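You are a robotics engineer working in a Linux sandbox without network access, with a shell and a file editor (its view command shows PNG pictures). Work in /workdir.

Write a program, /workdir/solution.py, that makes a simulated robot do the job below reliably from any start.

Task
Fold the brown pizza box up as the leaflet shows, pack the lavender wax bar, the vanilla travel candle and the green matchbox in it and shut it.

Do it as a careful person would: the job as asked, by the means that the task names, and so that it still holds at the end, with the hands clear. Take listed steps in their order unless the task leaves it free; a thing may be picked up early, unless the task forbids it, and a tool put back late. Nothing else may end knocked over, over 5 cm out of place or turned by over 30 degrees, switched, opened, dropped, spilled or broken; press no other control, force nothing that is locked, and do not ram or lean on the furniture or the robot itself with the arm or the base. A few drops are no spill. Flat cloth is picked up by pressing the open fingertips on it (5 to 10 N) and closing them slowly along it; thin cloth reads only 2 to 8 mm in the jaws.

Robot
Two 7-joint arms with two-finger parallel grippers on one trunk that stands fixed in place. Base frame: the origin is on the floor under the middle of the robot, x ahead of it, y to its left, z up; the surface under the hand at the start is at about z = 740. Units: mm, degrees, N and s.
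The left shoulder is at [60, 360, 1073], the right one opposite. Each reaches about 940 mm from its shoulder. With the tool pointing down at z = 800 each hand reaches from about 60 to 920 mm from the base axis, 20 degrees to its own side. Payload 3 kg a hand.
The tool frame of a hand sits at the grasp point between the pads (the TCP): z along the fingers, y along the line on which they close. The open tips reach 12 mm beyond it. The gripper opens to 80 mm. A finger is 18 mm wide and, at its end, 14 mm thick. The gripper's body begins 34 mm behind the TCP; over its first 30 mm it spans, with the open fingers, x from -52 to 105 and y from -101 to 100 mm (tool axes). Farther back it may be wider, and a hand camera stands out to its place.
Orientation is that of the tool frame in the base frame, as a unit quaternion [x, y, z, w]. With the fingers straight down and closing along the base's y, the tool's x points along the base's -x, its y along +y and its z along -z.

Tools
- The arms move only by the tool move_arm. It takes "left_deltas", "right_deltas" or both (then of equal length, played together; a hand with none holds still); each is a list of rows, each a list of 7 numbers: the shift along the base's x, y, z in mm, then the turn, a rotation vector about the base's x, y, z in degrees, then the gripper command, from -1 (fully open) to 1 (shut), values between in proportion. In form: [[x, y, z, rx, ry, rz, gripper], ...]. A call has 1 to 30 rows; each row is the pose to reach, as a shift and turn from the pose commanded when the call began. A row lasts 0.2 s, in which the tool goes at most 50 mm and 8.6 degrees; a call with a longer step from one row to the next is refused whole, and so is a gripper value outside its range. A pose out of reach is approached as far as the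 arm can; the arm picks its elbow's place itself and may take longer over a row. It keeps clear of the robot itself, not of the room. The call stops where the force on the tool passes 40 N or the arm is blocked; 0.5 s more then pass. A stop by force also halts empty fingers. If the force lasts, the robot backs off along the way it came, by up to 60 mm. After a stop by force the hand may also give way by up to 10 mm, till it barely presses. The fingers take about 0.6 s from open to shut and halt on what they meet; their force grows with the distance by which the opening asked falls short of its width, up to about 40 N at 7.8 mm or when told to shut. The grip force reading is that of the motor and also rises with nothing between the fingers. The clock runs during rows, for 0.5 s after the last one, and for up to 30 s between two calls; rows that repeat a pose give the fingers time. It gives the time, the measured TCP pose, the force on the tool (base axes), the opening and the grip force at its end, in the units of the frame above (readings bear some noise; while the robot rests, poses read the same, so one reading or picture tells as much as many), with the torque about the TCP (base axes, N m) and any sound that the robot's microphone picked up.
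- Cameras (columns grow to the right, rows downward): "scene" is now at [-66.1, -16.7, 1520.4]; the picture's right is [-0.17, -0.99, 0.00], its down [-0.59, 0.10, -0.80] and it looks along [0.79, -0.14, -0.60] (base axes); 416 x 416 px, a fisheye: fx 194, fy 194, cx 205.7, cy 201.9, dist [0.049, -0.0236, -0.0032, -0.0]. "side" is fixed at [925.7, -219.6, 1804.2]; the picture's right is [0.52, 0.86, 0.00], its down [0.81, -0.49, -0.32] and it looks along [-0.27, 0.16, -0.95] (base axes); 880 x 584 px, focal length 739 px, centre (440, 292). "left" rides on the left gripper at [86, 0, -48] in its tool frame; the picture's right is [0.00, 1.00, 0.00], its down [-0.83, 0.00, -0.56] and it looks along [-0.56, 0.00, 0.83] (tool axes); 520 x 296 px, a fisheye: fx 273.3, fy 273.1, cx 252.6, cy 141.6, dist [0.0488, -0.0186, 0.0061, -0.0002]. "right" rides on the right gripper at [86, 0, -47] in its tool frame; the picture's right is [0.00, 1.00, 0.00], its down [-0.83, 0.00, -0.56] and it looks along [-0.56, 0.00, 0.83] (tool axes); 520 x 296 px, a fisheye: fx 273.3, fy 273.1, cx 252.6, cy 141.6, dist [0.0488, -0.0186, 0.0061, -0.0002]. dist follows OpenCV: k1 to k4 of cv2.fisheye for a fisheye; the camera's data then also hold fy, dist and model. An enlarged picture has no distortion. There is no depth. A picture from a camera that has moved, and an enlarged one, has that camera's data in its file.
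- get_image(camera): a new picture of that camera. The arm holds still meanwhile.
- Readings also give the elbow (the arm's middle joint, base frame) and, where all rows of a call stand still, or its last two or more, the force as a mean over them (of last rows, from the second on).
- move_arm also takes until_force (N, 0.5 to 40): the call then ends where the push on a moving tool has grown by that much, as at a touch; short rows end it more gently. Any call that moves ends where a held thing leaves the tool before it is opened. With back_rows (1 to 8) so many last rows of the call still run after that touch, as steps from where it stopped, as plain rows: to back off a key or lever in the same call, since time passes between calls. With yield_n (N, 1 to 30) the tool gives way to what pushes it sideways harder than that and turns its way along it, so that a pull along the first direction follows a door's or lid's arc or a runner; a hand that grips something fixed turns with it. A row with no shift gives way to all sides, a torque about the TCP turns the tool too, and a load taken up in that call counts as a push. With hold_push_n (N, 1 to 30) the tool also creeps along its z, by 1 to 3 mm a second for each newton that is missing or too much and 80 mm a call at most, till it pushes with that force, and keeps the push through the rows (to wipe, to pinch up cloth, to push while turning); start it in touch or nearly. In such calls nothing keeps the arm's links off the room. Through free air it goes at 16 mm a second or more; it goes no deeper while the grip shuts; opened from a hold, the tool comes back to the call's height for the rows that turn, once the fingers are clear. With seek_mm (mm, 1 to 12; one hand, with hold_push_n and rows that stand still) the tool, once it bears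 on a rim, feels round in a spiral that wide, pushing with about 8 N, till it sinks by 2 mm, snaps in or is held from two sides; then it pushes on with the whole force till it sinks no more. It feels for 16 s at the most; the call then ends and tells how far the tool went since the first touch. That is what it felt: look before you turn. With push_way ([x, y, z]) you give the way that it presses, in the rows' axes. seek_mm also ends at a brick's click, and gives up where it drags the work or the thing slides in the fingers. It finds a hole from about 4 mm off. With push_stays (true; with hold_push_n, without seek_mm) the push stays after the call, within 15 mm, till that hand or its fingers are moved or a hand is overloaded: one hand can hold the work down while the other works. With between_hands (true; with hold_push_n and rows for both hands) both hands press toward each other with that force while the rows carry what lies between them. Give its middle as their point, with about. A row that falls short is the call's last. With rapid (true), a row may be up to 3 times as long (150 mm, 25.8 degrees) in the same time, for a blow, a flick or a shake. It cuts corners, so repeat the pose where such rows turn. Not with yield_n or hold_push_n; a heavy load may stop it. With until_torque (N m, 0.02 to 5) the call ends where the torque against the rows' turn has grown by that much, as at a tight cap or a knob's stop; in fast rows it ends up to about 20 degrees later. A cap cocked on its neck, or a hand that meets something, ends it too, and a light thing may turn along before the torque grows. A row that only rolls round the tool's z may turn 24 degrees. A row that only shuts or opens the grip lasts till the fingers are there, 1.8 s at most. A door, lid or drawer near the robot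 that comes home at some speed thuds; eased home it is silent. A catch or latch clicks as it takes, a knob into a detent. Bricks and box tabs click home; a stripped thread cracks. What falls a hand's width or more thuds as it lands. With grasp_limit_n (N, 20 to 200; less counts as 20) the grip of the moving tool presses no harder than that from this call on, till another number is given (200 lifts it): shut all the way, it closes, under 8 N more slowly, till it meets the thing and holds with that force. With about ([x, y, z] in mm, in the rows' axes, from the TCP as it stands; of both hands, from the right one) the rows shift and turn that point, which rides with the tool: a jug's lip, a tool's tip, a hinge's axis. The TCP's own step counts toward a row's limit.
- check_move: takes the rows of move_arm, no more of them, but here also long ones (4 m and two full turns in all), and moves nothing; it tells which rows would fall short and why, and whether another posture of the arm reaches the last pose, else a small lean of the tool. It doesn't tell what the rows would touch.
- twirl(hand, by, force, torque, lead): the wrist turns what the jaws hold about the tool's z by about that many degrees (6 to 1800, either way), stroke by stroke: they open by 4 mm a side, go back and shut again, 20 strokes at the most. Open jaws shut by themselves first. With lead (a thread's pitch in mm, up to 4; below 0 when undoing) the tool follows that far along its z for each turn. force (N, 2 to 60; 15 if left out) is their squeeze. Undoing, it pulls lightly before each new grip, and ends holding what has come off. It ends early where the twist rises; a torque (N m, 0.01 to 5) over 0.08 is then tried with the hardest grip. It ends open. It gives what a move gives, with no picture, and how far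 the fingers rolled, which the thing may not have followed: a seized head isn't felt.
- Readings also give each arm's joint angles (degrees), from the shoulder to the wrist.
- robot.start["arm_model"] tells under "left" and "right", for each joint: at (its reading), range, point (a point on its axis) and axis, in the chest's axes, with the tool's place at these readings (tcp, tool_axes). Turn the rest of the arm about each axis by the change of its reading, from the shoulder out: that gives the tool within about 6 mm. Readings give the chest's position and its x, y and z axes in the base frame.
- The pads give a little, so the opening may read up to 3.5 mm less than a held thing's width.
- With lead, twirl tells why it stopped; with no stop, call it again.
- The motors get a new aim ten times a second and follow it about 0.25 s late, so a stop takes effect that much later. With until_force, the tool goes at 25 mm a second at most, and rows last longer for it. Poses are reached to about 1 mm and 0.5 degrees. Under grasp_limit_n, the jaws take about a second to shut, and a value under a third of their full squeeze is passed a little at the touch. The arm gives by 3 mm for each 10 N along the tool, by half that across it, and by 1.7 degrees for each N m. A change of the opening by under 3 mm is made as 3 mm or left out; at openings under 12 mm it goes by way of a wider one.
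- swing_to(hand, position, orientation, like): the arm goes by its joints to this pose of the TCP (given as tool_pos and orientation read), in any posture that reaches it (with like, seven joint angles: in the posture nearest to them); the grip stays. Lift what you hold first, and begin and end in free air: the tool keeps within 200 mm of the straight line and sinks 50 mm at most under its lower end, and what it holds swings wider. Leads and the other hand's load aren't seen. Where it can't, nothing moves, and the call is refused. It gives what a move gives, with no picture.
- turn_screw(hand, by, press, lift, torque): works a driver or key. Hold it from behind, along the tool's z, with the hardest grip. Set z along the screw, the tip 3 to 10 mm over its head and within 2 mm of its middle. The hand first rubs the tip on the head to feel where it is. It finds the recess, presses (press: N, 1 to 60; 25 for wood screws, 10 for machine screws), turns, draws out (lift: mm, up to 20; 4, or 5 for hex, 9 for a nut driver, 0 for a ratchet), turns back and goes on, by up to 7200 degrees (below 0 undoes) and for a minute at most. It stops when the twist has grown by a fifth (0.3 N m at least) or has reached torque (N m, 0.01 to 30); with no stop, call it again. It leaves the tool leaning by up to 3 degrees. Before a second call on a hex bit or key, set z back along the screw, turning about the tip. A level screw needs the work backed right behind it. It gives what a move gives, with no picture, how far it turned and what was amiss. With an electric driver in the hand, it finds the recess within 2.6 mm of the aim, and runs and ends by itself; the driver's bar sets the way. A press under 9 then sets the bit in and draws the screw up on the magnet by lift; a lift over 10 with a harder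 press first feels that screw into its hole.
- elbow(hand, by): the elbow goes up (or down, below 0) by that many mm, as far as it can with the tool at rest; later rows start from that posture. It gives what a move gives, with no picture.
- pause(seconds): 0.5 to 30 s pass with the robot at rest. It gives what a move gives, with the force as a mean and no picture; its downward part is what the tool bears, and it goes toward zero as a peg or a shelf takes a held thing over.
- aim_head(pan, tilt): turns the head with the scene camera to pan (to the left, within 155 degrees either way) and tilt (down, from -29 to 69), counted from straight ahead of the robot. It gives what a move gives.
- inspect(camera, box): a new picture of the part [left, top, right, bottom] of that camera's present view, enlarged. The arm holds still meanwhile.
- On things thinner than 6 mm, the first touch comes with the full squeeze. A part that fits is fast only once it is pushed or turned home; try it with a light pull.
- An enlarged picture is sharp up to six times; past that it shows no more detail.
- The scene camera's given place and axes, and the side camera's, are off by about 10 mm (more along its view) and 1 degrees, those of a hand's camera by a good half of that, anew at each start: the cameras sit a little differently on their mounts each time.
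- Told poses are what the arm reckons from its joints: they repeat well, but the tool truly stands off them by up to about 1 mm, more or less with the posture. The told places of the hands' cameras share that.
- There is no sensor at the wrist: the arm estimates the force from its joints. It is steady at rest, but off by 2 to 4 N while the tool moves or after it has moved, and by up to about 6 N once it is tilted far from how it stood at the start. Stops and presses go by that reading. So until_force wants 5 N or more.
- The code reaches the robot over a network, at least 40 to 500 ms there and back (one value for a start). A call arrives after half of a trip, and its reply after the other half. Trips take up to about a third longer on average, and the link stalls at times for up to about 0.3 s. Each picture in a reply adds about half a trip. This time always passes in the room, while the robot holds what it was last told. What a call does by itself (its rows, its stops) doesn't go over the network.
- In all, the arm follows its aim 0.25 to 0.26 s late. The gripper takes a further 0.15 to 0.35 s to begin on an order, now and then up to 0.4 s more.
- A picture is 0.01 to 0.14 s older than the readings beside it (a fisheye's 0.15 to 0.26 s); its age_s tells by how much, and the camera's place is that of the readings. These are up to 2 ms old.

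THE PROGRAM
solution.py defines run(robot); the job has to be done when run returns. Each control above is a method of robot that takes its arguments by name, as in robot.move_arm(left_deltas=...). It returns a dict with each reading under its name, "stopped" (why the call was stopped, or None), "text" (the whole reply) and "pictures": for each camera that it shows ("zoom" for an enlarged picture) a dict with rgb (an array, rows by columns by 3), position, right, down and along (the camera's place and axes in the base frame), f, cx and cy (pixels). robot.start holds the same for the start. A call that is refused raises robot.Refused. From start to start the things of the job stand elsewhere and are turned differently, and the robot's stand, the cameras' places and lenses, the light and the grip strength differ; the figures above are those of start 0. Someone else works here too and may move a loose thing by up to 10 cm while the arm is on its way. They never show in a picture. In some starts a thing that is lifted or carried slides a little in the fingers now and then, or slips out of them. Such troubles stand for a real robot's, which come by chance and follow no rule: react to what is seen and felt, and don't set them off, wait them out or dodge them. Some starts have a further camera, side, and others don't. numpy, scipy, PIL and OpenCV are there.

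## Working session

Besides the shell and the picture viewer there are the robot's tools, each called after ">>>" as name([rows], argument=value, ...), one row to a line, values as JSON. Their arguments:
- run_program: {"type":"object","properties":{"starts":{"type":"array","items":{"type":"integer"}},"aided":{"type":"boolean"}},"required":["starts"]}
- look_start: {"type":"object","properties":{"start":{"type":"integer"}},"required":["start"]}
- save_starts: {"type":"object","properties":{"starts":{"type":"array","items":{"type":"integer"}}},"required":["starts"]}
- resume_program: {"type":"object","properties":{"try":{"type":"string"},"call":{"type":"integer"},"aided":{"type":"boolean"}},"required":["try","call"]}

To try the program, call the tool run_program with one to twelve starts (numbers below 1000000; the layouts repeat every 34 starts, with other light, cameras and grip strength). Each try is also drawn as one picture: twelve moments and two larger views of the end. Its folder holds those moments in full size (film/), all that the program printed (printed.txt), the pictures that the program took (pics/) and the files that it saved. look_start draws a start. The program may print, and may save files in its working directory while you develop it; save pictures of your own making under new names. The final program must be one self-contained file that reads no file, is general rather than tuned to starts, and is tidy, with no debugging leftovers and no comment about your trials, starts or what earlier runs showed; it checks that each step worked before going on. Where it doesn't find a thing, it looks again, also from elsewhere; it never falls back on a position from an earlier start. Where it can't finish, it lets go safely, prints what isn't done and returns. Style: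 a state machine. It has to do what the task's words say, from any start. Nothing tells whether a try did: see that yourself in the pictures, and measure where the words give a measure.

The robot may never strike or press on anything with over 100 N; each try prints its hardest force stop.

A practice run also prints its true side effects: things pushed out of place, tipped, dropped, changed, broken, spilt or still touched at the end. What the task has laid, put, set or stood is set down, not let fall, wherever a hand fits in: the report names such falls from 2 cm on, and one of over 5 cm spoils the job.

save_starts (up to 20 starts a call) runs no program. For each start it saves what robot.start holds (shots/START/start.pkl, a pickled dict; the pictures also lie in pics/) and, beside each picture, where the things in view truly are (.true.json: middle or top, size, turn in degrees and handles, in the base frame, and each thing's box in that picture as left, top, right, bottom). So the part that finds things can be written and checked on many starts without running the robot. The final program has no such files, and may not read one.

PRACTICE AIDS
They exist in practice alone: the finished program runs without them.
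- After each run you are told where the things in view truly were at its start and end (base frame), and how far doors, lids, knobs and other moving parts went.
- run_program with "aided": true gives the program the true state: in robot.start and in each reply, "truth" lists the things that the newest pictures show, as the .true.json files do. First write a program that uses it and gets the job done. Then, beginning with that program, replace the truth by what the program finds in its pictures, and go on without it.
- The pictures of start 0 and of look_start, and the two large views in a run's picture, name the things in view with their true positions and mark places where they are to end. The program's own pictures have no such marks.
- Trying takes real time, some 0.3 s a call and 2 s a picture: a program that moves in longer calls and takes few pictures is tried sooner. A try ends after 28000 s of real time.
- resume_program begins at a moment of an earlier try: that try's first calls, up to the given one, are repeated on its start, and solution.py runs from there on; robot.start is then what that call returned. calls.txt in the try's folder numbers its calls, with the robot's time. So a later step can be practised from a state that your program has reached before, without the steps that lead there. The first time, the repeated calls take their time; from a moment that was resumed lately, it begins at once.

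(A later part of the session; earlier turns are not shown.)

```bash
cd /workdir; cat src/a_base.py
```

```text
"""Folds the flat pizza box up as its leaflet shows, packs three goods in it and shuts it.

The job is a state machine. Each state compares what the cameras last showed with its goal and
either passes on to the next state or makes one more attempt, clears the hands and looks again.

Box frame: the origin is on the table under the middle of the box's floor, u points away from the
robot, v toward the lid and z up. Lengths are in mm, angles in degrees and forces in N.
"""
import enum
from collections import Counter, namedtuple

import cv2
import numpy as np
from scipy.spatial.transform import Rotation

LEFT, RIGHT = HANDS = ('left', 'right')
NEAR, FAR = -1, 1
OPEN, SHUT = -1.0, 1.0
X, Y, Z = np.eye(3)

TABLE = 740.0    # height of the table top
CARD = 3.0       # thickness of the card
CREASE = 1.4     # height of the flat blank's creases over the table
GIVE = 0.42      # how far a hand gives way for each newton
TIP = 12 * Z     # the middle of the fingertips, in the tool frame
FINGER = (9, 14)  # half of a finger's width, and its thickness


class Snag(Exception):
    """An attempt was cut short; the hands have to be cleared before the next one."""


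class Slipped(Snag):
    """What lay between the fingers has left them."""


class GiveUp(Exception):
    """The job cannot be finished."""


# ---------------------------------------------------------------------------- geometry

def vec(*values):
    return np.array(values, float)


def sin(angle):
    return np.sin(np.radians(angle))


def cos(angle):
    return np.cos(np.radians(angle))


def heading(azimuth):
    return vec(cos(azimuth), sin(azimuth), 0)


def spoke(angle):
    """The direction in the box's v-z plane that lies `angle` above +v."""
    return vec(0, cos(angle), sin(angle))


def turn(axis, angle):
    return Rotation.from_rotvec(np.asarray(axis) * np.radians(angle)).as_matrix()


def between(start, end, count):
    """`count` even steps after `start`, the last of them at `end`."""
    return np.linspace(start, end, count + 1)[1:]


def stance(camera, lean=0, toward=None):
    """Fingers down, the hand's camera toward one azimuth and its body leaning toward another."""
    toward = camera if toward is None else toward
    return turn(heading(toward + 90), lean) @ turn(Z, camera - 180) @ np.diag([-1.0, 1.0, -1.0])


def lowest_point(axes):
    """The lowest point of the shut fingertips, in the tool frame."""
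    return TIP - X * FINGER[0] * np.sign(axes[2, 0]) * (abs(axes[2, 0]) > 0.02)


def gap(width):
    """The gripper command for an opening."""
    return 1 - np.clip(width, 0, 80) / 40


class Pose(namedtuple('Pose', 'at axes grip')):
    """A TCP place, the tool's axes and a gripper command (None keeps the present one)."""

    def shifted(self, by):
        return self._replace(at=self.at + by)

    def gripping(self, grip):
        return self._replace(grip=grip)


# ---------------------------------------------------------------------------- the blank

Panel = namedtuple('Panel', 'parent crease out outline')


def side_panels(side):
    """The side wall, its two ears and the lid's wing on the near or the far side."""
    name, out = ('near', 180) if side == NEAR else ('far', 0)

    def mirrored(*points):
        return [(side * u, v) for u, v in points]

    return {
        f'{name} side': Panel('floor', (side * 81.5, 0), out, mirrored(
            (81.5, -83.3), (129.6, -83.3), (129.6, 83.3), (81.5, 83.3))),
        f'{name} back ear': Panel(f'{name} side', (side * 106, 83.3), 90, mirrored(
            (84.5, 83.3), (127.5, 83.3), (127.5, 119), (118, 138.5), (84.5, 138.5))),
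        f'{name} front ear': Panel(f'{name} side', (side * 106, -83.3), 270, mirrored(
            (84.5, -83.3), (127.5, -83.3), (127.5, -123), (118, -142), (84.5, -142))),
        f'{name} wing': Panel('lid', (side * 77, 216), out, mirrored(
            (77, 141.5), (85, 143), (93, 149), (101, 158), (116.5, 185), (116.5, 276), (77, 291))),
    }


def strip(half, start, end, half_at_end=None):
    half_at_end = half if half_at_end is None else half_at_end
    return [(-half, start), (half, start), (half_at_end, end), (-half_at_end, end)]


# Every panel of the flat blank, after its parent: a point on its crease, the azimuth in which it
# lies from there, and its outline.
PANELS = {
    'floor': Panel(None, None, None, strip(81.5, -86.5, 86.5)),
    'front wall': Panel('floor', (0, -86.5), 270, strip(82.5, -86.5, -134.6)),
    'wall top': Panel('front wall', (0, -134.6), 270, strip(80.5, -134.6, -141.4)),
    'inner wall': Panel('wall top', (0, -141.4), 270, strip(78.5, -141.4, -186.6, 76)),
    'back wall': Panel('floor', (0, 86.5), 90, strip(81.5, 86.5, 134.7)),
    'lid': Panel('back wall', (0, 134.7), 90, strip(77, 134.7, 297.6)),
    'flap': Panel('lid', (0, 297.6), 90, strip(72, 297.6, 338, 60.5)),
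    **side_panels(NEAR),
    **side_panels(FAR),
}


def named(side, part):
    return f"{'near' if side == NEAR else 'far'} {part}"


class Box:
    """Where the box lies and how far each panel is folded up from its parent."""

    def __init__(self, x=0.0, y=0.0, yaw=0.0, angles=None):
        self.x, self.y, self.yaw = x, y, yaw
        self.angles = dict(angles or {name: 0.0 for name in PANELS if name != 'floor'})
        self.axes = turn(Z, yaw)
        self.origin = vec(x, y, TABLE)

    def __getitem__(self, panel):
        return self.angles[panel]

    def to_base(self, place):
        return self.origin + np.asarray(place, float) @ self.axes.T

    def to_box(self, place):
        return (np.asarray(place, float) - self.origin) @ self.axes

    def pose(self, place, axes, grip=SHUT, point=TIP):
        """The pose that puts a point of the tool at a place, with place and axes in the box frame."""
        axes = self.axes @ axes
        return Pose(self.to_base(place) - axes @ point, axes, grip)

    def mounts(self):
        """For each panel, the turn and shift that take its flat outline to the base frame."""
        mounts = {'floor': (self.axes, self.origin + CREASE * Z)}
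        for name, angle in self.angles.items():
            panel = PANELS[name]
            axes, origin = mounts[panel.parent]
            fold, crease = turn(heading(panel.out - 90), angle), vec(*panel.crease, 0)
            mounts[name] = axes @ fold, origin + axes @ (crease - fold @ crease)
        return mounts

    def locate(self, panel, u, v, z=0):
        """Where a point of the flat blank is now, in the box frame."""
        axes, origin = self.mounts()[panel]
        return self.to_box(origin + axes @ vec(u, v, z))


Good = namedtuple('Good', 'name length width height spot camera')

# The goods in packing order, each with its place in the box and the way the hand faces there.
GOODS = (Good('lavender wax bar', 100, 44, 18, (30, 10), 270),
         Good('vanilla travel candle', 54, 54, 21, (-35, -21), 180),
         Good('green matchbox', 56, 37, 17, (-34, 39), 270))


# ---------------------------------------------------------------------------- the arms

class Arms:
    """Moves the hands along poses in the base frame and keeps the newest readings."""

    def __init__(self, robot):
        self.robot = robot
        self.reading = robot.start
        self.clicks = 0
        self.aims = {hand: Pose(*self.place(hand), gap(self.opening(hand))) for hand in HANDS}

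    def place(self, hand):
        return (vec(*self.reading[f'{hand}_tool_pos']),
                Rotation.from_quat(self.reading[f'{hand}_orientation']).as_matrix())

    def point(self, hand, point=TIP):
        at, axes = self.place(hand)
        return at + axes @ point

    def force(self, hand):
        return vec(*self.reading[f'{hand}_contact_force'])

    def opening(self, hand):
        return self.reading[f'{hand}_opening']

    def call(self, control, **arguments):
        """Runs a control that gives readings, and raises Snag if it was stopped or fell short."""
        try:
            self.reading = getattr(self.robot, control)(**arguments)
        except self.robot.Refused as refusal:
            raise Snag(str(refusal)) from refusal
        self.clicks += (self.reading.get('heard') or '').count('click')
        if self.reading['stopped'] or (control == 'move_arm' and 'out of reach' in self.reading['text']):
            self.aims = {hand: Pose(*self.place(hand), self.aims[hand].grip) for hand in HANDS}
            why = (self.reading['stopped'] or 'out of reach').split(' (the readings')[0].split(';')[0]
            raise Slipped(why) if 'left the tool' in why else Snag(why)

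    def play(self, rows, **options):
        """Plays one pose a row for each hand in `rows`; the shorter list waits at its end."""
        count = max(map(len, rows.values()))
        for first in range(0, count, 30):
            for hand, poses in rows.items():
                start = self.aims[hand]
                part = [poses[min(i, len(poses) - 1)] for i in range(first, min(first + 30, count))]
                options[f'{hand}_deltas'] = [
                    [*map(float, pose.at - start.at),
                     *map(float, np.degrees(Rotation.from_matrix(pose.axes @ start.axes.T).as_rotvec())),
                     float(pose.grip)] for pose in part]
                self.aims[hand] = part[-1]
            self.call('move_arm', **options)

    def line(self, hand, poses, step, swing):
        """Rows that lead straight from pose to pose, by at most `step` mm and `swing` degrees."""
        start, rows = self.aims[hand], []
        for pose in poses:
            grip = start.grip if pose.grip is None else pose.grip
            shift = pose.at - start.at
            twist = Rotation.from_matrix(pose.axes @ start.axes.T).as_rotvec()
            count = max(np.linalg.norm(shift) / step, np.degrees(np.linalg.norm(twist)) / swing, 1)
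            rows += [Pose(start.at + shift * t, Rotation.from_rotvec(twist * t).as_matrix() @ start.axes, grip)
                     for t in between(0, 1, int(np.ceil(count)))]
            start = rows[-1]
        return rows

    def go(self, step=40, swing=8, grasp_limit_n=None, **paths):
        """Leads each hand given as a keyword through a pose or a list of poses."""
        rows = {hand: self.line(hand, [path] if isinstance(path, Pose) else path, step, swing)
                for hand, path in paths.items()}
        self.play(rows, **({'grasp_limit_n': grasp_limit_n} if grasp_limit_n else {}))

    def move(self, hand, *poses, **options):
        self.go(**{hand: list(poses)}, **options)

    def shift(self, hand, by, **options):
        self.move(hand, self.aims[hand].shifted(by), **options)

    def grip(self, hand, grip, **options):
        self.move(hand, self.aims[hand].gripping(grip), **options)

    def wait(self, seconds):
        self.call('pause', seconds=seconds)

    def raise_elbow(self, hand):
        """An elbow swings outward near the other arm; this brings it back over the table."""
        self.call('elbow', hand=hand, by=300)


class Holder:
    """The right hand's shut fingers pressing the blank on the table against the left hand's push."""

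    PRESS = 22

    def __init__(self, arms, box, v, lean):
        self.arms = arms
        axes = stance(270, lean)

        def at(z):
            return box.pose((0, v, z), axes, point=lowest_point(axes))

        arms.move(RIGHT, at(130), at(70), at(CARD + 3))
        arms.move(RIGHT, at(CARD - 12 * GIVE), step=2)
        for _ in range(2):
            arms.play({RIGHT: self.rows(vec(0, 0, 0), 2)})

    def rows(self, push, count):
        """Rows that keep up the press and balance a push felt by the other hand."""
        change = (self.arms.force(RIGHT) - vec(-push[0], -push[1], self.PRESS)) * GIVE * 0.8
        return [self.arms.aims[RIGHT].shifted(change * t) for t in between(0, 1, count)]


class Lever:
    """An outer face of one hand's shut fingers, working on the free edge of a level panel.

    Places are (outward, up) from the panel's crease and tell where the face's lower edge is.
    """

    def __init__(self, arms, box, hand, axes, crease, out, width, holder=None):
        self.arms, self.hand, self.width, self.holder = arms, hand, width, holder
        self.axes = box.axes @ axes
        self.out = box.axes @ heading(out)
        self.crease = box.to_base((*crease, CREASE))
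        self.point = lowest_point(axes)
        inward = -self.out @ self.axes[:, :2]
        face = np.argmax(np.abs(inward))
        self.point[face] = FINGER[face] * np.sign(inward[face])

    def pose(self, place, offset=0):
        at = self.crease + self.out * place[0] + Z * place[1] + offset
        return Pose(at - self.axes @ self.point, self.axes, SHUT)

    def place(self):
        at = self.arms.point(self.hand, self.point) - self.crease
        return vec(at @ self.out, at[2])

    def push(self):
        return self.arms.force(self.hand) @ self.out

    def corner(self, angle, reach=None):
        """A point on the panel's outer face, by default at its free edge."""
        reach = self.width if reach is None else reach
        return reach * vec(cos(angle), sin(angle)) + CARD / 2 * vec(sin(angle), -cos(angle))

    def force_for(self, push):
        """A force with the given outward part whose line runs through the holder, so nothing spins."""
        if not self.holder:
            return push * self.out
        apart = (self.arms.point(self.hand, self.point) - self.arms.point(RIGHT)) * vec(1, 1, 0)
        aside = apart - self.out * (apart @ self.out)
        return push * (self.out + aside / max(apart @ self.out, 1.4 * np.linalg.norm(aside)))

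    def stroke(self, poses, push):
        rows = {RIGHT: self.holder.rows(self.force_for(push), len(poses))} if self.holder else {}
        self.arms.play({**rows, self.hand: poses})

    def feel_table(self):
        """Touches the flat panel from above; gives the table's place under it as this arm reckons."""
        inside = self.width - 20
        self.arms.move(self.hand, self.pose((inside, 60)), self.pose((inside, 6)))
        self.arms.move(self.hand, self.pose((inside, -1)), step=1)
        level = self.place()[1] - CARD
        self.arms.move(self.hand, self.pose((inside, 6)), self.pose((self.width + 7, 6)), step=8)
        return level

    def pry(self, start, top, level, push):
        """Presses on the panel's edge with the fingertips at `level`, takes it up by friction from
        `start` to `top` degrees and lets it back."""
        home = vec(self.corner(start)[0] + 2, level)
        offset = vec(0, 0, 0)

        def lack(wanted):
            return (self.arms.force(self.hand) - self.force_for(wanted)) * GIVE * 0.8 * vec(1, 1, 0)

        def along(angle, extra):
            return self.pose(home + self.corner(angle) - self.corner(start), offset + extra)

        self.arms.move(self.hand, self.pose(home + vec(4, 0)), step=3)
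        for _ in range(10):
            felt = self.push()
            if felt > push - 1:
                break
            wanted = min(push, felt + 7) if felt >= 2.5 else 0
            change = lack(wanted) if wanted else -3 * self.out
            change[2] = np.clip(0.7 * (level + 0.5 - self.place()[1]), -1, 1)
            self.stroke([along(start, change / 2), along(start, change)], wanted or 2)
            offset += change
        else:
            raise Snag('the edge was not felt')
        stops = np.linspace(start, top, int((top - start) / 16) + 2)
        for last, angle in zip(stops, stops[1:]):
            change = np.clip(lack(push), -2, 2)
            self.stroke([along(last + (angle - last) * t, change * t) for t in between(0, 1, 4)], push)
            offset += change
        here, clear = along(top, 0), self.pose(home + vec(10, 8))
        self.stroke([here.shifted((clear.at - here.at) * t) for t in between(0, 1, 8)], 0)

    def bend(self, start, top, overlap, seconds):
        """Pushes a raised panel from `start` over to `top` degrees and holds it there.

        The card springs back to about 0.6 of that angle.
        """
        def contact(angle):
            if angle < 90:
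                return self.corner(angle) - vec(0, overlap)
            return self.corner(angle, self.width - overlap)

        def load(angle):
            moment = min(8 * max(angle - start, 0), 230 + 0.4 * angle)
            return moment / (self.width - overlap) * vec(sin(angle), -cos(angle))

        outside = contact(start) + vec(6, 0)
        self.arms.move(self.hand, self.pose((outside[0] + 2, 70)))
        self.arms.move(self.hand, self.pose(outside), step=10)
        error = vec(0, 0)
        stops = np.linspace(start, top, int((top - start) / 20) + 2)
        for last, angle in zip(stops, stops[1:]):
            self.stroke([self.pose(contact(a) - GIVE * load(a) + error) for a in between(last, angle, 4)],
                        load(angle)[0])
            error += 0.7 * (contact(angle) - self.place())
        self.arms.wait(seconds)
        rest, extra = 0.6 * (top - 15) - 10, error - GIVE * load(top)
        self.stroke([self.pose(contact(a) + extra * (a - rest) / (top - rest))
                     for a in between(top, rest, 9)], 0)
```

```bash
cd /workdir; cat src/c_job.py
```

```text
# ---------------------------------------------------------------------------- the job

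class State(enum.Enum):
    """The states in their order; the value says what is not done while a state lasts."""
    SURVEY = 'finding the flat box'
    PLACE = 'bringing the flat box to the table\'s edge'
    CALIBRATE = 'lining the cameras up'
    RAISE_SIDES = 'raising the sides'
    BEND_SIDES = 'standing the sides up'
    EARS = 'folding the ears in'
    RAISE_FRONT = 'raising the front wall'
    LOCK_FRONT = 'locking the inner wall'
    SHIFT = 'bringing the lid within reach'
    WINGS = 'folding the lid\'s wings up'
    FLAP = 'folding the lid\'s flap up'
    BACK_WALL = 'folding the back wall up'
    PACK = 'packing the goods'
    SHUT_LID = 'shutting the lid'
    DONE = 'nothing'


class Job:
    """One method for each state: it returns True once its goal is seen to be met, and otherwise
    makes one attempt at the first thing that is missing."""

    def __init__(self, robot):
        self.arms = Arms(robot)
        self.sight = Sight(robot, self.arms)
        self.box = None
        self.attempts = Counter()
        self.room_to_open = 14

    def step(self, state):
        """Runs a state once and gives the state that follows."""
        self.room_to_open = 45 if state is State.LOCK_FRONT else 14
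        try:
            if getattr(self, state.name.lower())():
                return list(State)[list(State).index(state) + 1]
        except Snag as snag:
            print(f'{state.value}: {snag}')
        self.clear_hands()
        if self.box:
            self.box = self.sight.follow(self.box)
        return state

    def attempt(self, what, limit=5):
        """Counts an attempt, and tells how many came before it."""
        self.attempts[what] += 1
        if self.attempts[what] > limit:
            raise GiveUp(f'could not {what}')
        return self.attempts[what] - 1

    # ------------------------------------------------------------------------ common moves

    def outlook(self, hand):
        """Where a hand waits, with its camera on the box."""
        x, y = (self.box.x, self.box.y) if self.box else (600, 20)
        if hand == LEFT:
            return Pose(vec(x, y + 250, TABLE + 280), stance(90), OPEN)
        return Pose(vec(x, y - 190, TABLE + 280), stance(270), OPEN)

    def clear_hands(self):
        """Lets go, backs both hands off and takes them to their outlooks."""
        arms = self.arms
        for _ in range(5):
            try:
                low = {hand: aim for hand, aim in arms.aims.items() if aim.at[2] < TABLE + 220}
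                holding = {hand: aim.gripping(gap(arms.opening(hand) + self.room_to_open))
                           for hand, aim in low.items() if 1.2 < arms.opening(hand) < 75 and aim.at[2] < TABLE + 90}
                if holding:
                    arms.go(**holding)
                if low:
                    arms.go(**{hand: self.way_out(arms.aims[hand]) for hand in low})
                for hand in low:
                    arms.raise_elbow(hand)
                arms.go(grasp_limit_n=200, **{hand: [self.outlook(hand)] * 3 for hand in HANDS})
                return
            except Snag as snag:
                print(f'clearing the hands: {snag}')
        raise GiveUp('could not clear the hands')

    @staticmethod
    def way_out(aim):
        """Poses that back a hand off along its fingers, gently at first, and then lift it."""
        poses = [aim.shifted(-back * aim.axes[:, 2]) for back in (3, 6, 10, 20, 70)]
        return poses + [poses[-1].shifted(max(TABLE + 230 - poses[-1].at[2], 0) * Z)]

    def pinch_side(self, hand, side, v, lean, height=26, splay=0):
        """Takes a standing side wall by its faces and holds it `splay` degrees outward."""
        axes = turn(Y, side * splay) @ stance(90 if hand == LEFT else 270, lean)
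        u = side * (81.5 + height * np.tan(np.radians(splay)))
        self.arms.move(hand, self.box.pose((u + side * 6, v, 130), axes, gap(40)),
                       self.box.pose((u + side * 6, v, 70), axes, gap(40)),
                       self.box.pose((u, v, height), axes, gap(40)))
        self.arms.grip(hand, SHUT)
        if not 1.2 < self.arms.opening(hand) < 8:
            raise Snag('the side wall is not in the fingers')

    def release_side(self, hand):
        self.arms.grip(hand, gap(32))
        self.arms.shift(hand, -70 * self.arms.aims[hand].axes[:, 2])

    def left_lever(self, panel, along, axes, holder_at, holder_lean):
        """Presses the blank down with the right hand and brings the left over a side, wing or flap."""
        box, (_, crease, out, outline) = self.box, PANELS[panel]
        width = max(vec(*corner, 0) @ heading(out) for corner in outline) - vec(*crease, 0) @ heading(out)
        crease = (along, crease[1]) if out == 90 else (crease[0], along)
        over = vec(*crease, 100) + (width + 10) * heading(out)
        self.arms.move(LEFT, box.pose((over[0], max(over[1] + 40, holder_at + 200), 110), axes))
        self.arms.raise_elbow(LEFT)
        holder = Holder(self.arms, box, holder_at, holder_lean)
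        self.arms.move(LEFT, box.pose(over + 40 * Y, axes))
        return Lever(self.arms, box, LEFT, axes, crease, out, width, holder)

    def leave_lever(self):
        arms = self.arms
        arms.shift(LEFT, 60 * Z)
        arms.shift(LEFT, vec(0, 120, 40))
        arms.shift(RIGHT, 10 * Z, step=3)

    def raise_panel(self, panel, lever, push):
        """Pries a flat panel up far enough for the fingers to get behind it."""
        edge = lever.crease + lever.out * lever.width
        if self.sight.table_edge - edge[0] > 7:
            lever.arms.move(LEFT, lever.pose((lever.width + 7, 50)), lever.pose((lever.width + 7, -2)))
            lever.pry(0, 57, -10, push - 5)
            return
        level = lever.feel_table()
        if self.box[panel] < 5:
            lever.pry(0, 31, level, push)
        lever.pry(8, 57, level + 1.2, push - 5)

    # ------------------------------------------------------------------------ the states

    def survey(self):
        if self.box:
            return True
        self.attempt('find the flat box', 3)
        self.clear_hands()
        self.box = self.sight.find_blank()
        return False

    def place(self):
        """Drags the blank square to the table's edge, with its near side overhanging."""
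        box, arms = self.box, self.arms
        goal = Box(self.sight.table_edge + 85, 135)
        miss = goal.origin - box.origin
        if abs(miss[0]) < 10 and abs(miss[1]) < 15 and abs(box.yaw) < 2.5:
            return True
        self.attempt('drag the flat box into place', 7)

        def poses(t, z):
            there = Box(*(box.origin + miss * t)[:2], box.yaw * (1 - t))
            return {hand: there.pose((0, v, z), axes, point=lowest_point(axes))
                    for hand, v, axes in ((LEFT, 210, stance(90, 10)), (RIGHT, -112, stance(270, 15)))}

        def go(steps, **options):
            arms.go(**{hand: [step[hand] for step in steps] for hand in HANDS}, **options)

        pressed = CARD - 4 * GIVE
        go([poses(0, 60), poses(0, CARD + 4)])
        go([poses(0, pressed)], step=1.5)
        count = int((np.linalg.norm(miss) + 2 * abs(box.yaw)) / 4) + 1
        self.sight.expect_move(goal)
        go([poses(t, pressed) for t in between(0, 1.08, count)])
        return False

    def calibrate(self):
        """Looks at the flat blank with the hands turned, which shows how each camera sits."""
        if self.sight.calibrated:
            return True
        self.attempt('line the cameras up', 3)
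        for turned, back in ((180, -90), (0, 90)):
            self.arms.go(**{hand: [Pose(self.outlook(hand).at + back * X, stance(turned), OPEN)] * 3
                            for hand in HANDS})
            self.sight.keep_hand_views()
            self.arms.go(**{hand: [self.outlook(hand)] * 3 for hand in HANDS})
        self.box = self.sight.calibrate(self.box)
        return True

    def raise_sides(self):
        for side, v, lean in ((NEAR, 44, 18), (FAR, 28, 15)):
            panel = named(side, 'side')
            if self.box[panel] < 17:
                self.attempt(f'raise the {panel}')
                self.sight.expect({panel: 26})
                self.raise_panel(panel, self.left_lever(panel, v, stance(90, lean), -v, 24), 13)
                self.leave_lever()
                return False
        return True

    def bend_sides(self):
        for side in (FAR, NEAR):
            panel = named(side, 'side')
            if self.box[panel] < 66:
                self.attempt(f'stand the {panel} up')
                self.sight.expect({panel: 77})
                self.left_lever(panel, -30, stance(90, 15), -168, 15).bend(self.box[panel], 130, 10, 10)
                self.leave_lever()
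                return False
        return True

    def ears(self):
        for end, part in ((1, 'back ear'), (-1, 'front ear')):
            for side in (NEAR, FAR):
                panel = named(side, part)
                if self.box[panel] < 74:
                    self.attempt(f'fold the {panel} in')
                    self.sight.expect({panel: 87})
                    self.fold_ear(side, end, self.box[panel])
                    return False
        return True

    def fold_ear(self, side, end, start):
        """One hand holds the side wall; the other sweeps the ear round, well past square."""
        box, arms = self.box, self.arms
        sweeper, holder = (LEFT, RIGHT) if end > 0 else (RIGHT, LEFT)
        axes = stance(180 - 90 * end, 10)

        def behind(angle, clearance=0, z=30):
            along, outward = vec(-side * sin(angle), end * cos(angle), 0), vec(side * cos(angle), end * sin(angle), 0)
            depth = np.abs(outward @ axes[:, :2]) @ FINGER + CARD / 2 + clearance
            return box.pose(vec(side * 86, end * 84.3, z) + 37 * along + depth * outward, axes)

        start = max(start - 15, 0)
        arms.move(sweeper, box.pose((side * 100, end * 170, 130), axes))
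        self.pinch_side(holder, side, -end * 50, 15, splay=7)
        arms.move(sweeper, behind(start, 14, 90), behind(start, 14))
        arms.move(sweeper, *map(behind, np.linspace(start, 150, 16)))
        arms.wait(6)
        arms.move(sweeper, *map(behind, between(150, 70, 7)), behind(70, 0, 90))
        self.release_side(holder)

    def raise_front(self):
        if self.box.locate('inner wall', 0, -186.6)[2] > 14:
            return True
        self.attempt('raise the front wall')
        self.sight.expect({'front wall': 10, 'wall top': 2, 'inner wall': 1})
        self.pinch_side(LEFT, NEAR, 62, 25)
        lever = Lever(self.arms, self.box, RIGHT, stance(180), (-45, -86.5), 270, 103.1)
        lever.pry(0, 42, lever.feel_table(), 9)
        return False

    def lock_front(self):
        """Rolls the front wall up and the inner wall over the ears, and clicks its tabs home."""
        box, arms = self.box, self.arms
        if arms.clicks and box['front wall'] > 80 and box['wall top'] + box['inner wall'] > 165:
            return True
        self.attempt('lock the inner wall', 4)
        self.sight.expect({'front wall': 89, 'wall top': 87, 'inner wall': 92, 'near side': 89, 'far side': 89,
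                           'near front ear': 90, 'far front ear': 90})
        arms.clicks = 0

        def jaws(middle, z, width):
            return box.pose((0, middle, z), stance(180), gap(width))

        def leading(out, up):
            """The jaws wide open, with the leading finger's outer face at a place from the crease."""
            return jaws(-86.5 - out - 13 - 25, up + CREASE, 50)

        def on_inner_wall(angle, reach, crease):
            return (-crease - reach * sin(angle) + 1.5 * cos(angle), 48 + reach * cos(angle) + 1.5 * sin(angle))

        def insist(*poses, **options):
            """The rolled wall slips between the jaws as it folds; that is no reason to stop."""
            for _ in range(3):
                try:
                    return arms.move(RIGHT, *poses, **options)
                except Slipped:
                    poses = poses[-1:]

        self.pinch_side(LEFT, NEAR, 62, 25)
        folded = box['wall top'] + box['inner wall']
        if folded < 35:
            arms.move(RIGHT, leading(112, 100), leading(112, 6), leading(108, 6))
            reaches = [(a, np.interp(a, (6, 40, 105), (100, 88, 84))) for a in between(6, 105, 18)]
            arms.move(RIGHT, *[leading(reach * cos(a), reach * sin(a)) for a, reach in reaches])
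        else:
            places = [Box(angles={**box.angles, 'front wall': a}).locate('inner wall', 0, -180, -CARD / 2)
                      for a in np.linspace(box['front wall'] - 15, 88, 12)]
            poses = [leading(-86.5 - v, z - CREASE) for _, v, z in places]
            arms.move(RIGHT, poses[0].shifted(40 * Z), *poses)
        overs = [a for a in range(36, 91, 6) if a > min(folded, 84)]
        insist(*[leading(*on_inner_wall(a, np.interp(a, (30, 78, 90), (43, 50, 45)), 3)) for a in overs])
        sag = 2
        for angle, outer in ((105, 10), (120, 7), (135, 4), (150, 2.5), (165, 1.5), (180, 1.5)):
            out, up = on_inner_wall(angle, np.interp(angle, (105, 150), (29, 34)), 6.8)
            insist(jaws(-86.5 - (out + outer) / 2, up + CREASE - sag, outer - out), step=2)
            sag = np.clip(GIVE * arms.force(RIGHT)[2], 0, 7)
        insist(arms.aims[RIGHT].gripping(SHUT))
        insist(arms.aims[RIGHT].gripping(gap(24)))
        insist(jaws(-82.8, 20, 24), jaws(-82.8, 11, 24))
        insist(jaws(-82.8, 11, 0), grasp_limit_n=20)
        for z in (5, 0, -4, -7):
            insist(jaws(-82.8, z, 0), step=1)
            if arms.clicks > 1 or arms.force(RIGHT)[2] > 30:
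                break
        insist(arms.aims[RIGHT].gripping(gap(12)))
        insist(jaws(-82.8, -6, 12), step=1)
        insist(jaws(-82.8, 12, 15), step=3)
        insist(jaws(-82.8, 12, 15 if arms.clicks else 60), jaws(-82.8, 12, 24 if arms.clicks else 60))
        arms.shift(RIGHT, 80 * Z)
        self.release_side(LEFT)
        return False

    def shift(self):
        """Slides the tray until the lid is in both hands' reach and only its near wing overhangs."""
        box, arms = self.box, self.arms
        goal = Box(self.sight.table_edge + 102, 15)
        miss = goal.origin - box.origin
        if abs(miss[0]) < 5 and abs(miss[1]) < 15 and abs(box.yaw) < 4:
            return True
        self.attempt('slide the tray along')
        self.pinch_side(LEFT, NEAR, 20, 10)
        self.sight.expect_move(goal)
        arms.move(LEFT, goal.pose((-81.5, 20, 27), stance(90, 10)), step=15, swing=2)
        self.release_side(LEFT)
        return False

    def wings(self):
        for side in (NEAR, FAR):
            panel = named(side, 'wing')
            if self.box[panel] < 88:
                self.attempt(f'fold the {panel} up', 7)
                lever = self.left_lever(panel, 266 if side == NEAR else 255, stance(90, 15), 164, 12)
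                if self.box[panel] < 17:
                    self.sight.expect({panel: 27})
                    self.raise_panel(panel, lever, 14)
                else:
                    self.sight.expect({panel: 96})
                    lever.bend(self.box[panel], 160, 9, 7)
                self.leave_lever()
                return False
        return True

    def flap(self):
        """The flap is left short of square: its spring against the front wall holds the lid shut."""
        if self.box['flap'] > 55:
            return True
        self.attempt('fold the flap up', 7)
        if self.box['flap'] < 17:
            self.sight.expect({'flap': 28})
            self.raise_panel('flap', self.left_lever('flap', 0, stance(180, 15), 166, 12), 13)
        else:
            self.sight.expect({'flap': 64})
            self.left_lever('flap', 0, stance(90, 8), 166, 12).bend(self.box['flap'], 105, 9, 8)
        self.leave_lever()
        return False

    def back_wall(self):
        """Swings the lid up by its flap, kept straight so that the back wall's crease does the bending."""
        box, arms = self.box, self.arms
        if box['back wall'] > 25:
            return True
        self.attempt('fold the back wall up', 3)
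        self.sight.expect({'back wall': 38, 'lid': 0, 'flap': 62})

        def on_flap(wall, flap, depth=18, pull=0, grip=SHUT):
            place = vec(0, 86.5, CREASE) + (211.1 + pull) * spoke(wall) + depth * spoke(wall + flap)
            return box.pose(place, stance(180, 90 - wall - flap, 90), grip)

        start = (box['back wall'] + 0.77 * box['lid'], box['flap'] + 5)
        self.pinch_side(RIGHT, NEAR, -50, 32, height=34)
        arms.move(LEFT, on_flap(*start, 90, grip=gap(40)), on_flap(*start, grip=gap(40)))
        arms.grip(LEFT, SHUT)
        if not 1.2 < arms.opening(LEFT) < 8:
            raise Snag('the flap is not in the fingers')
        arms.move(LEFT, *[on_flap(a, np.interp(a, (20, 95), (70, 46)), pull=5) for a in between(start[0], 95, 24)])
        arms.wait(8)
        arms.move(LEFT, *[on_flap(*angles, pull=3) for angles in between(vec(95, 46), vec(50, 62), 10)])
        arms.grip(LEFT, gap(40))
        arms.move(LEFT, on_flap(50, 62, 90, grip=gap(40)))
        self.release_side(RIGHT)
        return False

    def pack(self):
        for good in GOODS:
            place, azimuth = self.sight.find_good(good, self.box)
            if np.abs(self.box.to_box(place)[:2]).max() > 75:
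                self.attempt(f'pack the {good.name}')
                self.carry(good, place, azimuth)
                return False
        return True

    def carry(self, good, place, azimuth):
        box, arms = self.box, self.arms
        wide = gap(good.width + 24)

        def over(z, grip=wide):
            axes = stance(270 if good.length == good.width else 180 + azimuth % 180)
            return Pose(vec(*place[:2], TABLE + z) - axes @ TIP, axes, grip)

        def in_box(z, grip=SHUT):
            return box.pose((*good.spot, z), stance(good.camera), grip)

        for _ in range(3):
            arms.move(RIGHT, over(110), over(110), over(110))
            aimed_at = place
            place, azimuth = self.sight.close_look(good, place)
            if np.linalg.norm(place - aimed_at) < 15:
                break
        arms.move(RIGHT, over(45), over(7))
        arms.grip(RIGHT, SHUT, grasp_limit_n=20)
        if abs(arms.opening(RIGHT) - good.width) > 5:
            raise Snag(f'the {good.name} is not in the fingers')
        arms.move(RIGHT, over(75, SHUT), in_box(75))
        arms.move(RIGHT, in_box(18))
        arms.move(RIGHT, in_box(9.5), step=2)
        arms.grip(RIGHT, gap(good.width + 8))
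        arms.shift(RIGHT, 110 * Z)

    def shut_lid(self):
        """Swings the lid over, tucks its flap behind the front wall and presses the lid level."""
        box, arms = self.box, self.arms
        if box['back wall'] > 80 and box['back wall'] + box['lid'] > 175:
            return True
        self.attempt('shut the lid', 4)
        self.sight.expect({'back wall': 89, 'lid': 91, 'flap': 89})

        def lid_crease(wall):
            return vec(0, 86.5, CREASE) + 48.2 * spoke(wall)

        def behind_lid(wall, lid, clearance=0):
            slope = wall + lid
            place = lid_crease(wall) + 164.4 * spoke(slope) + 1.5 * spoke(slope - 90) - 16 * spoke(max(slope, 45))
            return box.pose(place + 25 * X + clearance, stance(90, 45), point=TIP - FINGER[0] * X)

        def on_flap(rise, flap, clearance=0):
            """The right fingers on the flap's outer face, with the lid `rise` degrees above level."""
            slope = 180 - rise
            place = lid_crease(89) + 162.9 * spoke(slope) + 20 * spoke(slope + flap) + 1.5 * spoke(slope + flap - 90)
            return box.pose(place - 25 * X + clearance, stance(270, np.interp(rise, (10, 36), (35, 22))),
                            point=TIP - FINGER[0] * X)

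        def astride(rise, clearance=0):
            """The open left hand, with one finger behind the back wall and the other on the lid."""
            lean = rise + 8.5
            return box.pose(vec(30, 88.5, 38) + 40 * spoke(180 - lean) + clearance, stance(180, lean, 90), OPEN)

        def on_front(v, z):
            return box.pose((0, v, z), stance(270, 40))

        start = vec(box['back wall'] - 4, box['lid'])
        arms.go(right=[on_front(-110, 100), on_front(-86, 56)],
                left=[behind_lid(*start, vec(0, 70, 110)), behind_lid(*start, 50 * Y)])
        arms.move(RIGHT, on_front(-86, 43), step=1.5)
        arms.move(LEFT, behind_lid(*start), step=10)
        marks = [start, *(vec(wall, max(lid, start[1])) for wall, lid in ((55, 5), (85, 12), (90, 25), (90, 40), (90, 51)))]
        arms.move(LEFT, *[behind_lid(*angles) for a, b in zip(marks, marks[1:]) for angles in between(a, b, 5)])

        arms.shift(RIGHT, 12 * Z, step=3)
        arms.move(RIGHT, on_front(-136, 73), on_front(-146, 173).shifted(box.axes @ (-25 * X)),
                  on_flap(39, 62, 20 * spoke(120)), on_flap(39, 62, 4 * spoke(120)))
        arms.move(RIGHT, on_flap(36, 66), step=4)
        arms.move(LEFT, behind_lid(90, 51, 25 * spoke(50)), box.pose((30, 110, 178), stance(90, 45)),
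                  astride(38, vec(0, 45, 70)))
        arms.move(LEFT, astride(38, vec(0, 10, 10)))
        arms.move(LEFT, astride(36), step=3)

        marks = np.array([(36, 66), (29, 80), (23, 96), (18, 108), (13, 108), (9.5, 104)])
        for a, b in zip(marks, marks[1:]):
            arms.go(right=[on_flap(*angles) for angles in between(a, b, 4)],
                    left=[astride(rise - 1) for rise, _ in between(a, b, 4)])
        arms.move(RIGHT, on_flap(9.5, 104, 14 * spoke(165)), step=3)
        arms.move(LEFT, astride(-1), swing=1.5)
        arms.wait(10)
        arms.move(LEFT, astride(6), swing=2)
        arms.move(LEFT, astride(6, vec(0, 10, 5)), step=2)
        arms.go(right=on_flap(9.5, 104, vec(0, -70, 100)), left=astride(10, vec(0, 60, 120)))
        return False


def run(robot):
    job, state = Job(robot), State.SURVEY
    try:
        while state is not State.DONE:
            state = job.step(state)
        print('The box is folded, packed and shut.')
    except GiveUp as reason:
        states = list(State)
        print(f'Stopped: {reason}. Not done:', ', '.join(s.value for s in states[states.index(state):-1]))
        try:
            job.clear_hands()
        except GiveUp:
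            pass
```

```bash
cd /workdir; cat src/shim_log.py; cat src/shim_stub.py
```

```text
# ======================================================================== development only
import pickle, sys, time, traceback
LOG = []; TRUTH = {}; TRACE = open('trace.txt', 'w')
TNAME = {'left side': 'near side', 'right side': 'far side', 'left back ear': 'near back ear', 'right back ear': 'far back ear',
         'left front ear': 'near front ear', 'right front ear': 'far front ear', 'left lid wing': 'near wing', 'right lid wing': 'far wing', 'lid flap': 'flap'}
ORDER = ['near side', 'far side', 'near back ear', 'far back ear', 'near front ear', 'far front ear', 'front wall', 'wall top', 'inner wall', 'near wing', 'far wing', 'flap', 'back wall', 'lid']
CUR = {'state': None, 'n': 0}
def trace(*a): print(*a, file=TRACE, flush=True)
def note_truth(r):
    tr = r.get('truth')
    if tr is None: return
    for t in (tr['things'] if isinstance(tr, dict) else tr):
        n = t['name'].replace('brown pizza box', '').strip() or 'box'
        TRUTH[TNAME.get(n, n)] = dict(t, n=CUR['n'])
class Spy:
    def __init__(s, robot): s.__dict__['robot'] = robot; note_truth(robot.start)
    def __getattr__(s, name):
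        f = getattr(s.robot, name)
        if name in ('start', 'Refused'): return f
        def g(**kw):
            r = f(**kw); CUR['n'] += 1; note_truth(r)
            fr = [(x.name, x.lineno) for x in traceback.extract_stack()[:-1] if x.filename.endswith('solution.py')]
            e = {k: v for k, v in r.items() if k not in ('pictures', 'arm_model', 'truth', 'text')}
            e.update(n=CUR['n'], call=name, state=CUR['state'], stack=fr, T={k: dict(v) for k, v in TRUTH.items()}, kw={k: v for k, v in kw.items() if 'deltas' not in k})
            if r.get('stopped') or (name == 'move_arm' and 'out of reach' in r['text']):
                e['text'] = r['text']; trace('  STOP', CUR['n'], [x for x in fr if x[0] not in ('call', 'play', 'go', 'move', 'run', 'step', 'run0')][-3:], (r.get('stopped') or ' '.join(l for l in r['text'].split('\n') if 'reach' in l))[:150].replace('\n', ' '))
            if r.get('heard'): trace('  heard', CUR['n'], r['heard'])
            LOG.append(e); return r
        return g
def true_box():
    t = TRUTH['box']
    return Box(t['centre'][0], t['centre'][1], t['yaw'], {k: TRUTH[k]['now'] if k in TRUTH else 0.0 for k in PANELS if k != 'floor'})
def line(b): return f'{b.x:.1f} {b.y:.1f} {b.yaw:.1f} | ' + ' '.join(f'{b[k]:.0f}' for k in ORDER)
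step0 = Job.step
def step(self, state):
    CUR['state'] = state.name
    if STOP_AT and state.name == STOP_AT: return State.DONE
    n = CUR['n']; new = step0(self, state)
    if CUR['n'] > n and self.box:
        trace(CUR['n'], state.name, 'seen', line(self.box))
        if 'box' in TRUTH and not CUR.get('stub'): trace(CUR['n'], ' ' * len(state.name), 'true', line(true_box()))
    return new
Job.step = step
STOP_AT = None; START_AT = None
run0 = run
def run(robot):
    t = time.time()
    try:
        if START_AT:
            job, state = Job(Spy(robot)), State[START_AT]; resume(job)
            while state is not State.DONE: state = job.step(state)
        else: run0(Spy(robot))
    finally:
        trace('calls', CUR['n'], 'seconds', round(time.time() - t))
        pickle.dump(LOG, open('log.pkl', 'wb'))

CUR['stub'] = True
LOOKS = []
def project(p, P):
    d = np.asarray(P, float) - np.asarray(p['position'])
    x = d @ np.asarray(p['right']); y = d @ np.asarray(p['down']); z = d @ np.asarray(p['along'])
    if p.get('model') == 'fisheye':
        r = np.hypot(x, y); th = np.arctan2(r, z); k = p['dist']
        s = th * (1 + k[0] * th**2 + k[1] * th**4 + k[2] * th**6 + k[3] * th**8) / np.maximum(r, 1e-9)
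        return np.stack([p['f'] * s * x + p['cx'], p['fy'] * s * y + p['cy']], -1)
    return np.stack([p['f'] * x / z + p['cx'], p['f'] * y / z + p['cy']], -1)
class Sight:
    def __init__(s, robot, arms): s.robot = robot; s.arms = arms; s.calibrated = False; s.table_edge = None; s.edges = []; s.expected = {}; s.scene = None
    def expect(s, a): s.expected.update(a)
    def expect_move(s, g): pass
    def shot(s, cam, box=None):
        r = s.robot.get_image(camera=cam) if box is None else s.robot.inspect(camera=cam, box=box)
        return list(r['pictures'].values())[0]
    def keep(s, kind, views):
        LOOKS.append(dict(kind=kind, n=CUR['n'], state=CUR['state'], views=views, T={k: dict(v) for k, v in TRUTH.items()}, expected=s.expected, reading={k: v for k, v in s.arms.reading.items() if k not in ('pictures', 'arm_model', 'truth', 'text')}))
        pickle.dump(LOOKS[-1], open(f'look{len(LOOKS):02d}.pkl', 'wb'))
    def zoom(s, P):
        if s.scene is None: s.scene = s.shot('scene')
        q = project(s.scene, P); lo, hi = q.min(0), q.max(0); c = (lo + hi) / 2; h = (hi - lo).max() / 2
        return s.shot('scene', [int(c[0] - h), int(c[1] - h), int(c[0] + h) + 1, int(c[1] + h) + 1])
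    def edge(s, p):
        x = np.arange(380, 640, 1.0); y = p['position'][1] * 0.6 + np.arange(-250, 250, 4.0)
        P = np.stack([*np.meshgrid(x, y, indexing='ij'), np.full((len(x), len(y)), TABLE)], -1)
        q = project(p, P).astype(np.float32); im = cv2.remap(p['rgb'], q[..., 0], q[..., 1], cv2.INTER_LINEAR).astype(float) + 8
        c = np.log(im[..., 0] / im[..., 2]); ok = (q[..., 0] > 0) & (q[..., 0] < 519) & (q[..., 1] > 0) & (q[..., 1] < 295)
        d = np.clip(c[:-4] - c[4:], 0, 0.25) * (ok[:-4] & ok[4:])
        return x[np.argmax(cv2.GaussianBlur(d.mean(1), (1, 5), 1))] + 2
    def find_blank(s):
        s.arms.call('aim_head', pan=8, tilt=48); s.scene = s.shot('scene')
        v = dict(scene=s.scene, zoom=s.zoom([(x, y, TABLE) for x in (400, 900) for y in (-400, 520)]), left=s.shot('left'), right=s.shot('right'))
        s.keep('survey', v); e = [s.edge(v[h]) for h in HANDS]; s.table_edge = np.mean(e); trace('edge', e)
        return true_box()
    def follow(s, box):
        b = true_box()
        v = dict(zoom=s.zoom(b.to_base([(u, v, z) for u in (-150, 150) for v in (-210, 360) for z in (0, 60)])), left=s.shot('left'), right=s.shot('right'))
        s.keep('follow', v); s.expected = {}
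        return true_box()
    def keep_hand_views(s): s.keep('calib', {h: s.shot(h) for h in HANDS})
    def calibrate(s, box): s.calibrated = True; return true_box()
    def find_good(s, good, box):
        if good is GOODS[0]: s.keep('goods', dict(zoom=s.zoom([(x, y, TABLE) for x in (450, 900) for y in (-600, 100)])))
        t = TRUTH[good.name]; return vec(*t['centre']), t['yaw']
    def close_look(s, good, place):
        s.keep('close ' + good.name, dict(right=s.shot('right'))); t = TRUTH[good.name]
        trace('  close', good.name, place, t['centre'], t['yaw']); return vec(*t['centre']), t['yaw']
def resume(job):
    job.sight.table_edge = RESUME['edge']; job.sight.calibrated = True; job.arms.clicks = RESUME.get('clicks', 0)
    job.sight.shot('left'); job.sight.shot('right'); job.box = true_box()
```

```bash
cd /workdir; tail -60 solution.py; ls runs | tail -15; cat runs/064_start1/trace.txt; cat tools_log.py
```

```text
    def shot(s, cam, box=None):
        r = s.robot.get_image(camera=cam) if box is None else s.robot.inspect(camera=cam, box=box)
        return list(r['pictures'].values())[0]
    def keep(s, kind, views):
        LOOKS.append(dict(kind=kind, n=CUR['n'], state=CUR['state'], views=views, T={k: dict(v) for k, v in TRUTH.items()}, expected=s.expected, reading={k: v for k, v in s.arms.reading.items() if k not in ('pictures', 'arm_model', 'truth', 'text')}))
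        pickle.dump(LOOKS[-1], open(f'look{len(LOOKS):02d}.pkl', 'wb'))
    def zoom(s, P):
        if s.scene is None: s.scene = s.shot('scene')
        q = project(s.scene, P); lo, hi = q.min(0), q.max(0); c = (lo + hi) / 2; h = (hi - lo).max() / 2
        return s.shot('scene', [int(c[0] - h), int(c[1] - h), int(c[0] + h) + 1, int(c[1] + h) + 1])
    def edge(s, p):
        x = np.arange(380, 640, 1.0); y = p['position'][1] * 0.6 + np.arange(-250, 250, 4.0)
        P = np.stack([*np.meshgrid(x, y, indexing='ij'), np.full((len(x), len(y)), TABLE)], -1)
        q = project(p, P).astype(np.float32); im = cv2.remap(p['rgb'], q[..., 0], q[..., 1], cv2.INTER_LINEAR).astype(float) + 8
        c = np.log(im[..., 0] / im[..., 2]); ok = (q[..., 0] > 0) & (q[..., 0] < 519) & (q[..., 1] > 0) & (q[..., 1] < 295)
        d = np.clip(c[:-4] - c[4:], 0, 0.25) * (ok[:-4] & ok[4:])
        return x[np.argmax(cv2.GaussianBlur(d.mean(1), (1, 5), 1))] + 2
    def find_blank(s):
        s.arms.call('aim_head', pan=8, tilt=48); s.scene = s.shot('scene')
        v = dict(scene=s.scene, zoom=s.zoom([(x, y, TABLE) for x in (400, 900) for y in (-400, 520)]), left=s.shot('left'), right=s.shot('right'))
        s.keep('survey', v); e = [s.edge(v[h]) for h in HANDS]; s.table_edge = np.mean(e); trace('edge', e)
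        return true_box()
    def follow(s, box):
        b = true_box()
        v = dict(zoom=s.zoom(b.to_base([(u, v, z) for u in (-150, 150) for v in (-210, 360) for z in (0, 60)])), left=s.shot('left'), right=s.shot('right'))
        s.keep('follow', v); s.expected = {}
        return true_box()
    def keep_hand_views(s): s.keep('calib', {h: s.shot(h) for h in HANDS})
    def calibrate(s, box): s.calibrated = True; return true_box()
    def find_good(s, good, box):
        if good is GOODS[0]: s.keep('goods', dict(zoom=s.zoom([(x, y, TABLE) for x in (450, 900) for y in (-600, 100)])))
        t = TRUTH[good.name]; return vec(*t['centre']), t['yaw']
    def close_look(s, good, place):
        s.keep('close ' + good.name, dict(right=s.shot('right'))); t = TRUTH[good.name]
        trace('  close', good.name, place, t['centre'], t['yaw']); return vec(*t['centre']), t['yaw']
def resume(job):
    job.sight.table_edge = RESUME['edge']; job.sight.calibrated = True; job.arms.clicks = RESUME.get('clicks', 0)
    job.sight.shot('left'); job.sight.shot('right'); job.box = true_box()
def run(robot):
    job = Job(Spy(robot)); arms = job.arms; box = Box(634.3, 135.5, -2); arms.aims[LEFT] = arms.aims[LEFT].gripping(SHUT)
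    def jaws(middle, z, width): return box.pose((0, middle, z), stance(180), gap(width))
    def insist(*poses, **options):
        for _ in range(3):
            try: return arms.move(RIGHT, *poses, **options)
            except Slipped: poses = poses[-1:]
    def height(): return box.to_box(arms.point(RIGHT))[2]
    try:
        for i in range(7):
            w = arms.opening(RIGHT); z = height(); middle = -88 + max(w - 6, 10) / 2
            insist(*[jaws(middle, z + dz, 0) for dz in np.linspace(0, 4, 8)])
            if arms.opening(RIGHT) < 11.5: break
            w = arms.opening(RIGHT) + 5
            insist(jaws(-88.5 + w / 2, height(), w))
            insist(jaws(-88.5 + w / 2, max(height() - 6, 11), w), step=2)
        insist(jaws(-82.8, height(), 18)); insist(jaws(-82.8, 11, 18), step=3)
        insist(jaws(-82.8, 11, 0), grasp_limit_n=20)
        for z in (5, 0, -4, -7):
            insist(jaws(-82.8, z, 0), step=1)
            if arms.clicks > 1 or arms.force(RIGHT)[2] > 30: break
    finally: pickle.dump(LOG, open('log.pkl', 'wb'))
054_start28
055_start28
056_start28
057_start28
058_start29
059_start28
060_start28
061_start1
061_start25
061_start30
061_start4
062_start28
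062_start4
063_start4
064_start1
  heard 9 click, click
import pickle, sys, glob, numpy as np
from scipy.spatial.transform import Rotation as Rot
# tools_log.py RUN a b [left,right,box,<panel or good>...]  tips in the true box frame of call a
d=sorted(glob.glob(f"runs/{int(sys.argv[1].split(':')[0]):03d}_start{sys.argv[1].split(':')[1] if ':' in sys.argv[1] else '*'}"))[0]
L=pickle.load(open(d+'/log.pkl','rb'))
a,b=int(sys.argv[2]),int(sys.argv[3]); hs=sys.argv[4].split(',') if len(sys.argv)>4 else ['left','right']
f=lambda v,n=1:','.join(f'{x:.{n}f}' for x in v)
L=[r for r in L if a<=r['n']<b]
t=L[0]['T'].get('box'); o=np.array([*t['centre'][:2],740.]) if t else np.array([0,0,740.]); B=Rot.from_euler('z',t['yaw'] if t else 0,degrees=True).as_matrix()
for r in L:
    st=[x for x in r['stack'] if x[0] not in ('call','play','go','move','run','step','run0','shift','grip','stroke','wait')]
    s=f"{r['n']} {st[-1][0][:8]}:{st[-1][1]}"
    if r['call'] in ('get_image','inspect'): continue
    for h in hs:
        if h+'_tool_pos' in r:
            R=Rot.from_quat(r[h+'_orientation']).as_matrix(); p=(np.array(r[h+'_tool_pos'])+R[:,2]*12-o)@B
            s+=f" {h[0]} {f(p)} F {f(np.array(r[h+'_contact_force'])@B,0)} w{r[h+'_opening']:.0f}"
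        elif h.endswith('_elbow'): s+=f" e {f(r[h],0)}"
        else:
            t=[v for k,v in r['T'].items() if k==h or (h in k and k.split()[0] in('lavender','vanilla','green'))]
            if t: s+=f" |{t[0]['now']:.0f}{'' if t[0]['n']==r['n'] else '?'}" if 'now' in t[0] else f" |{f((np.array(t[0]['centre'])-o)@B,0)} y{t[0].get('yaw'):.0f} t{t[0].get('tilt')}"
    print(s,(r.get('stopped') or '')[:12],r.get('heard') or '')
```

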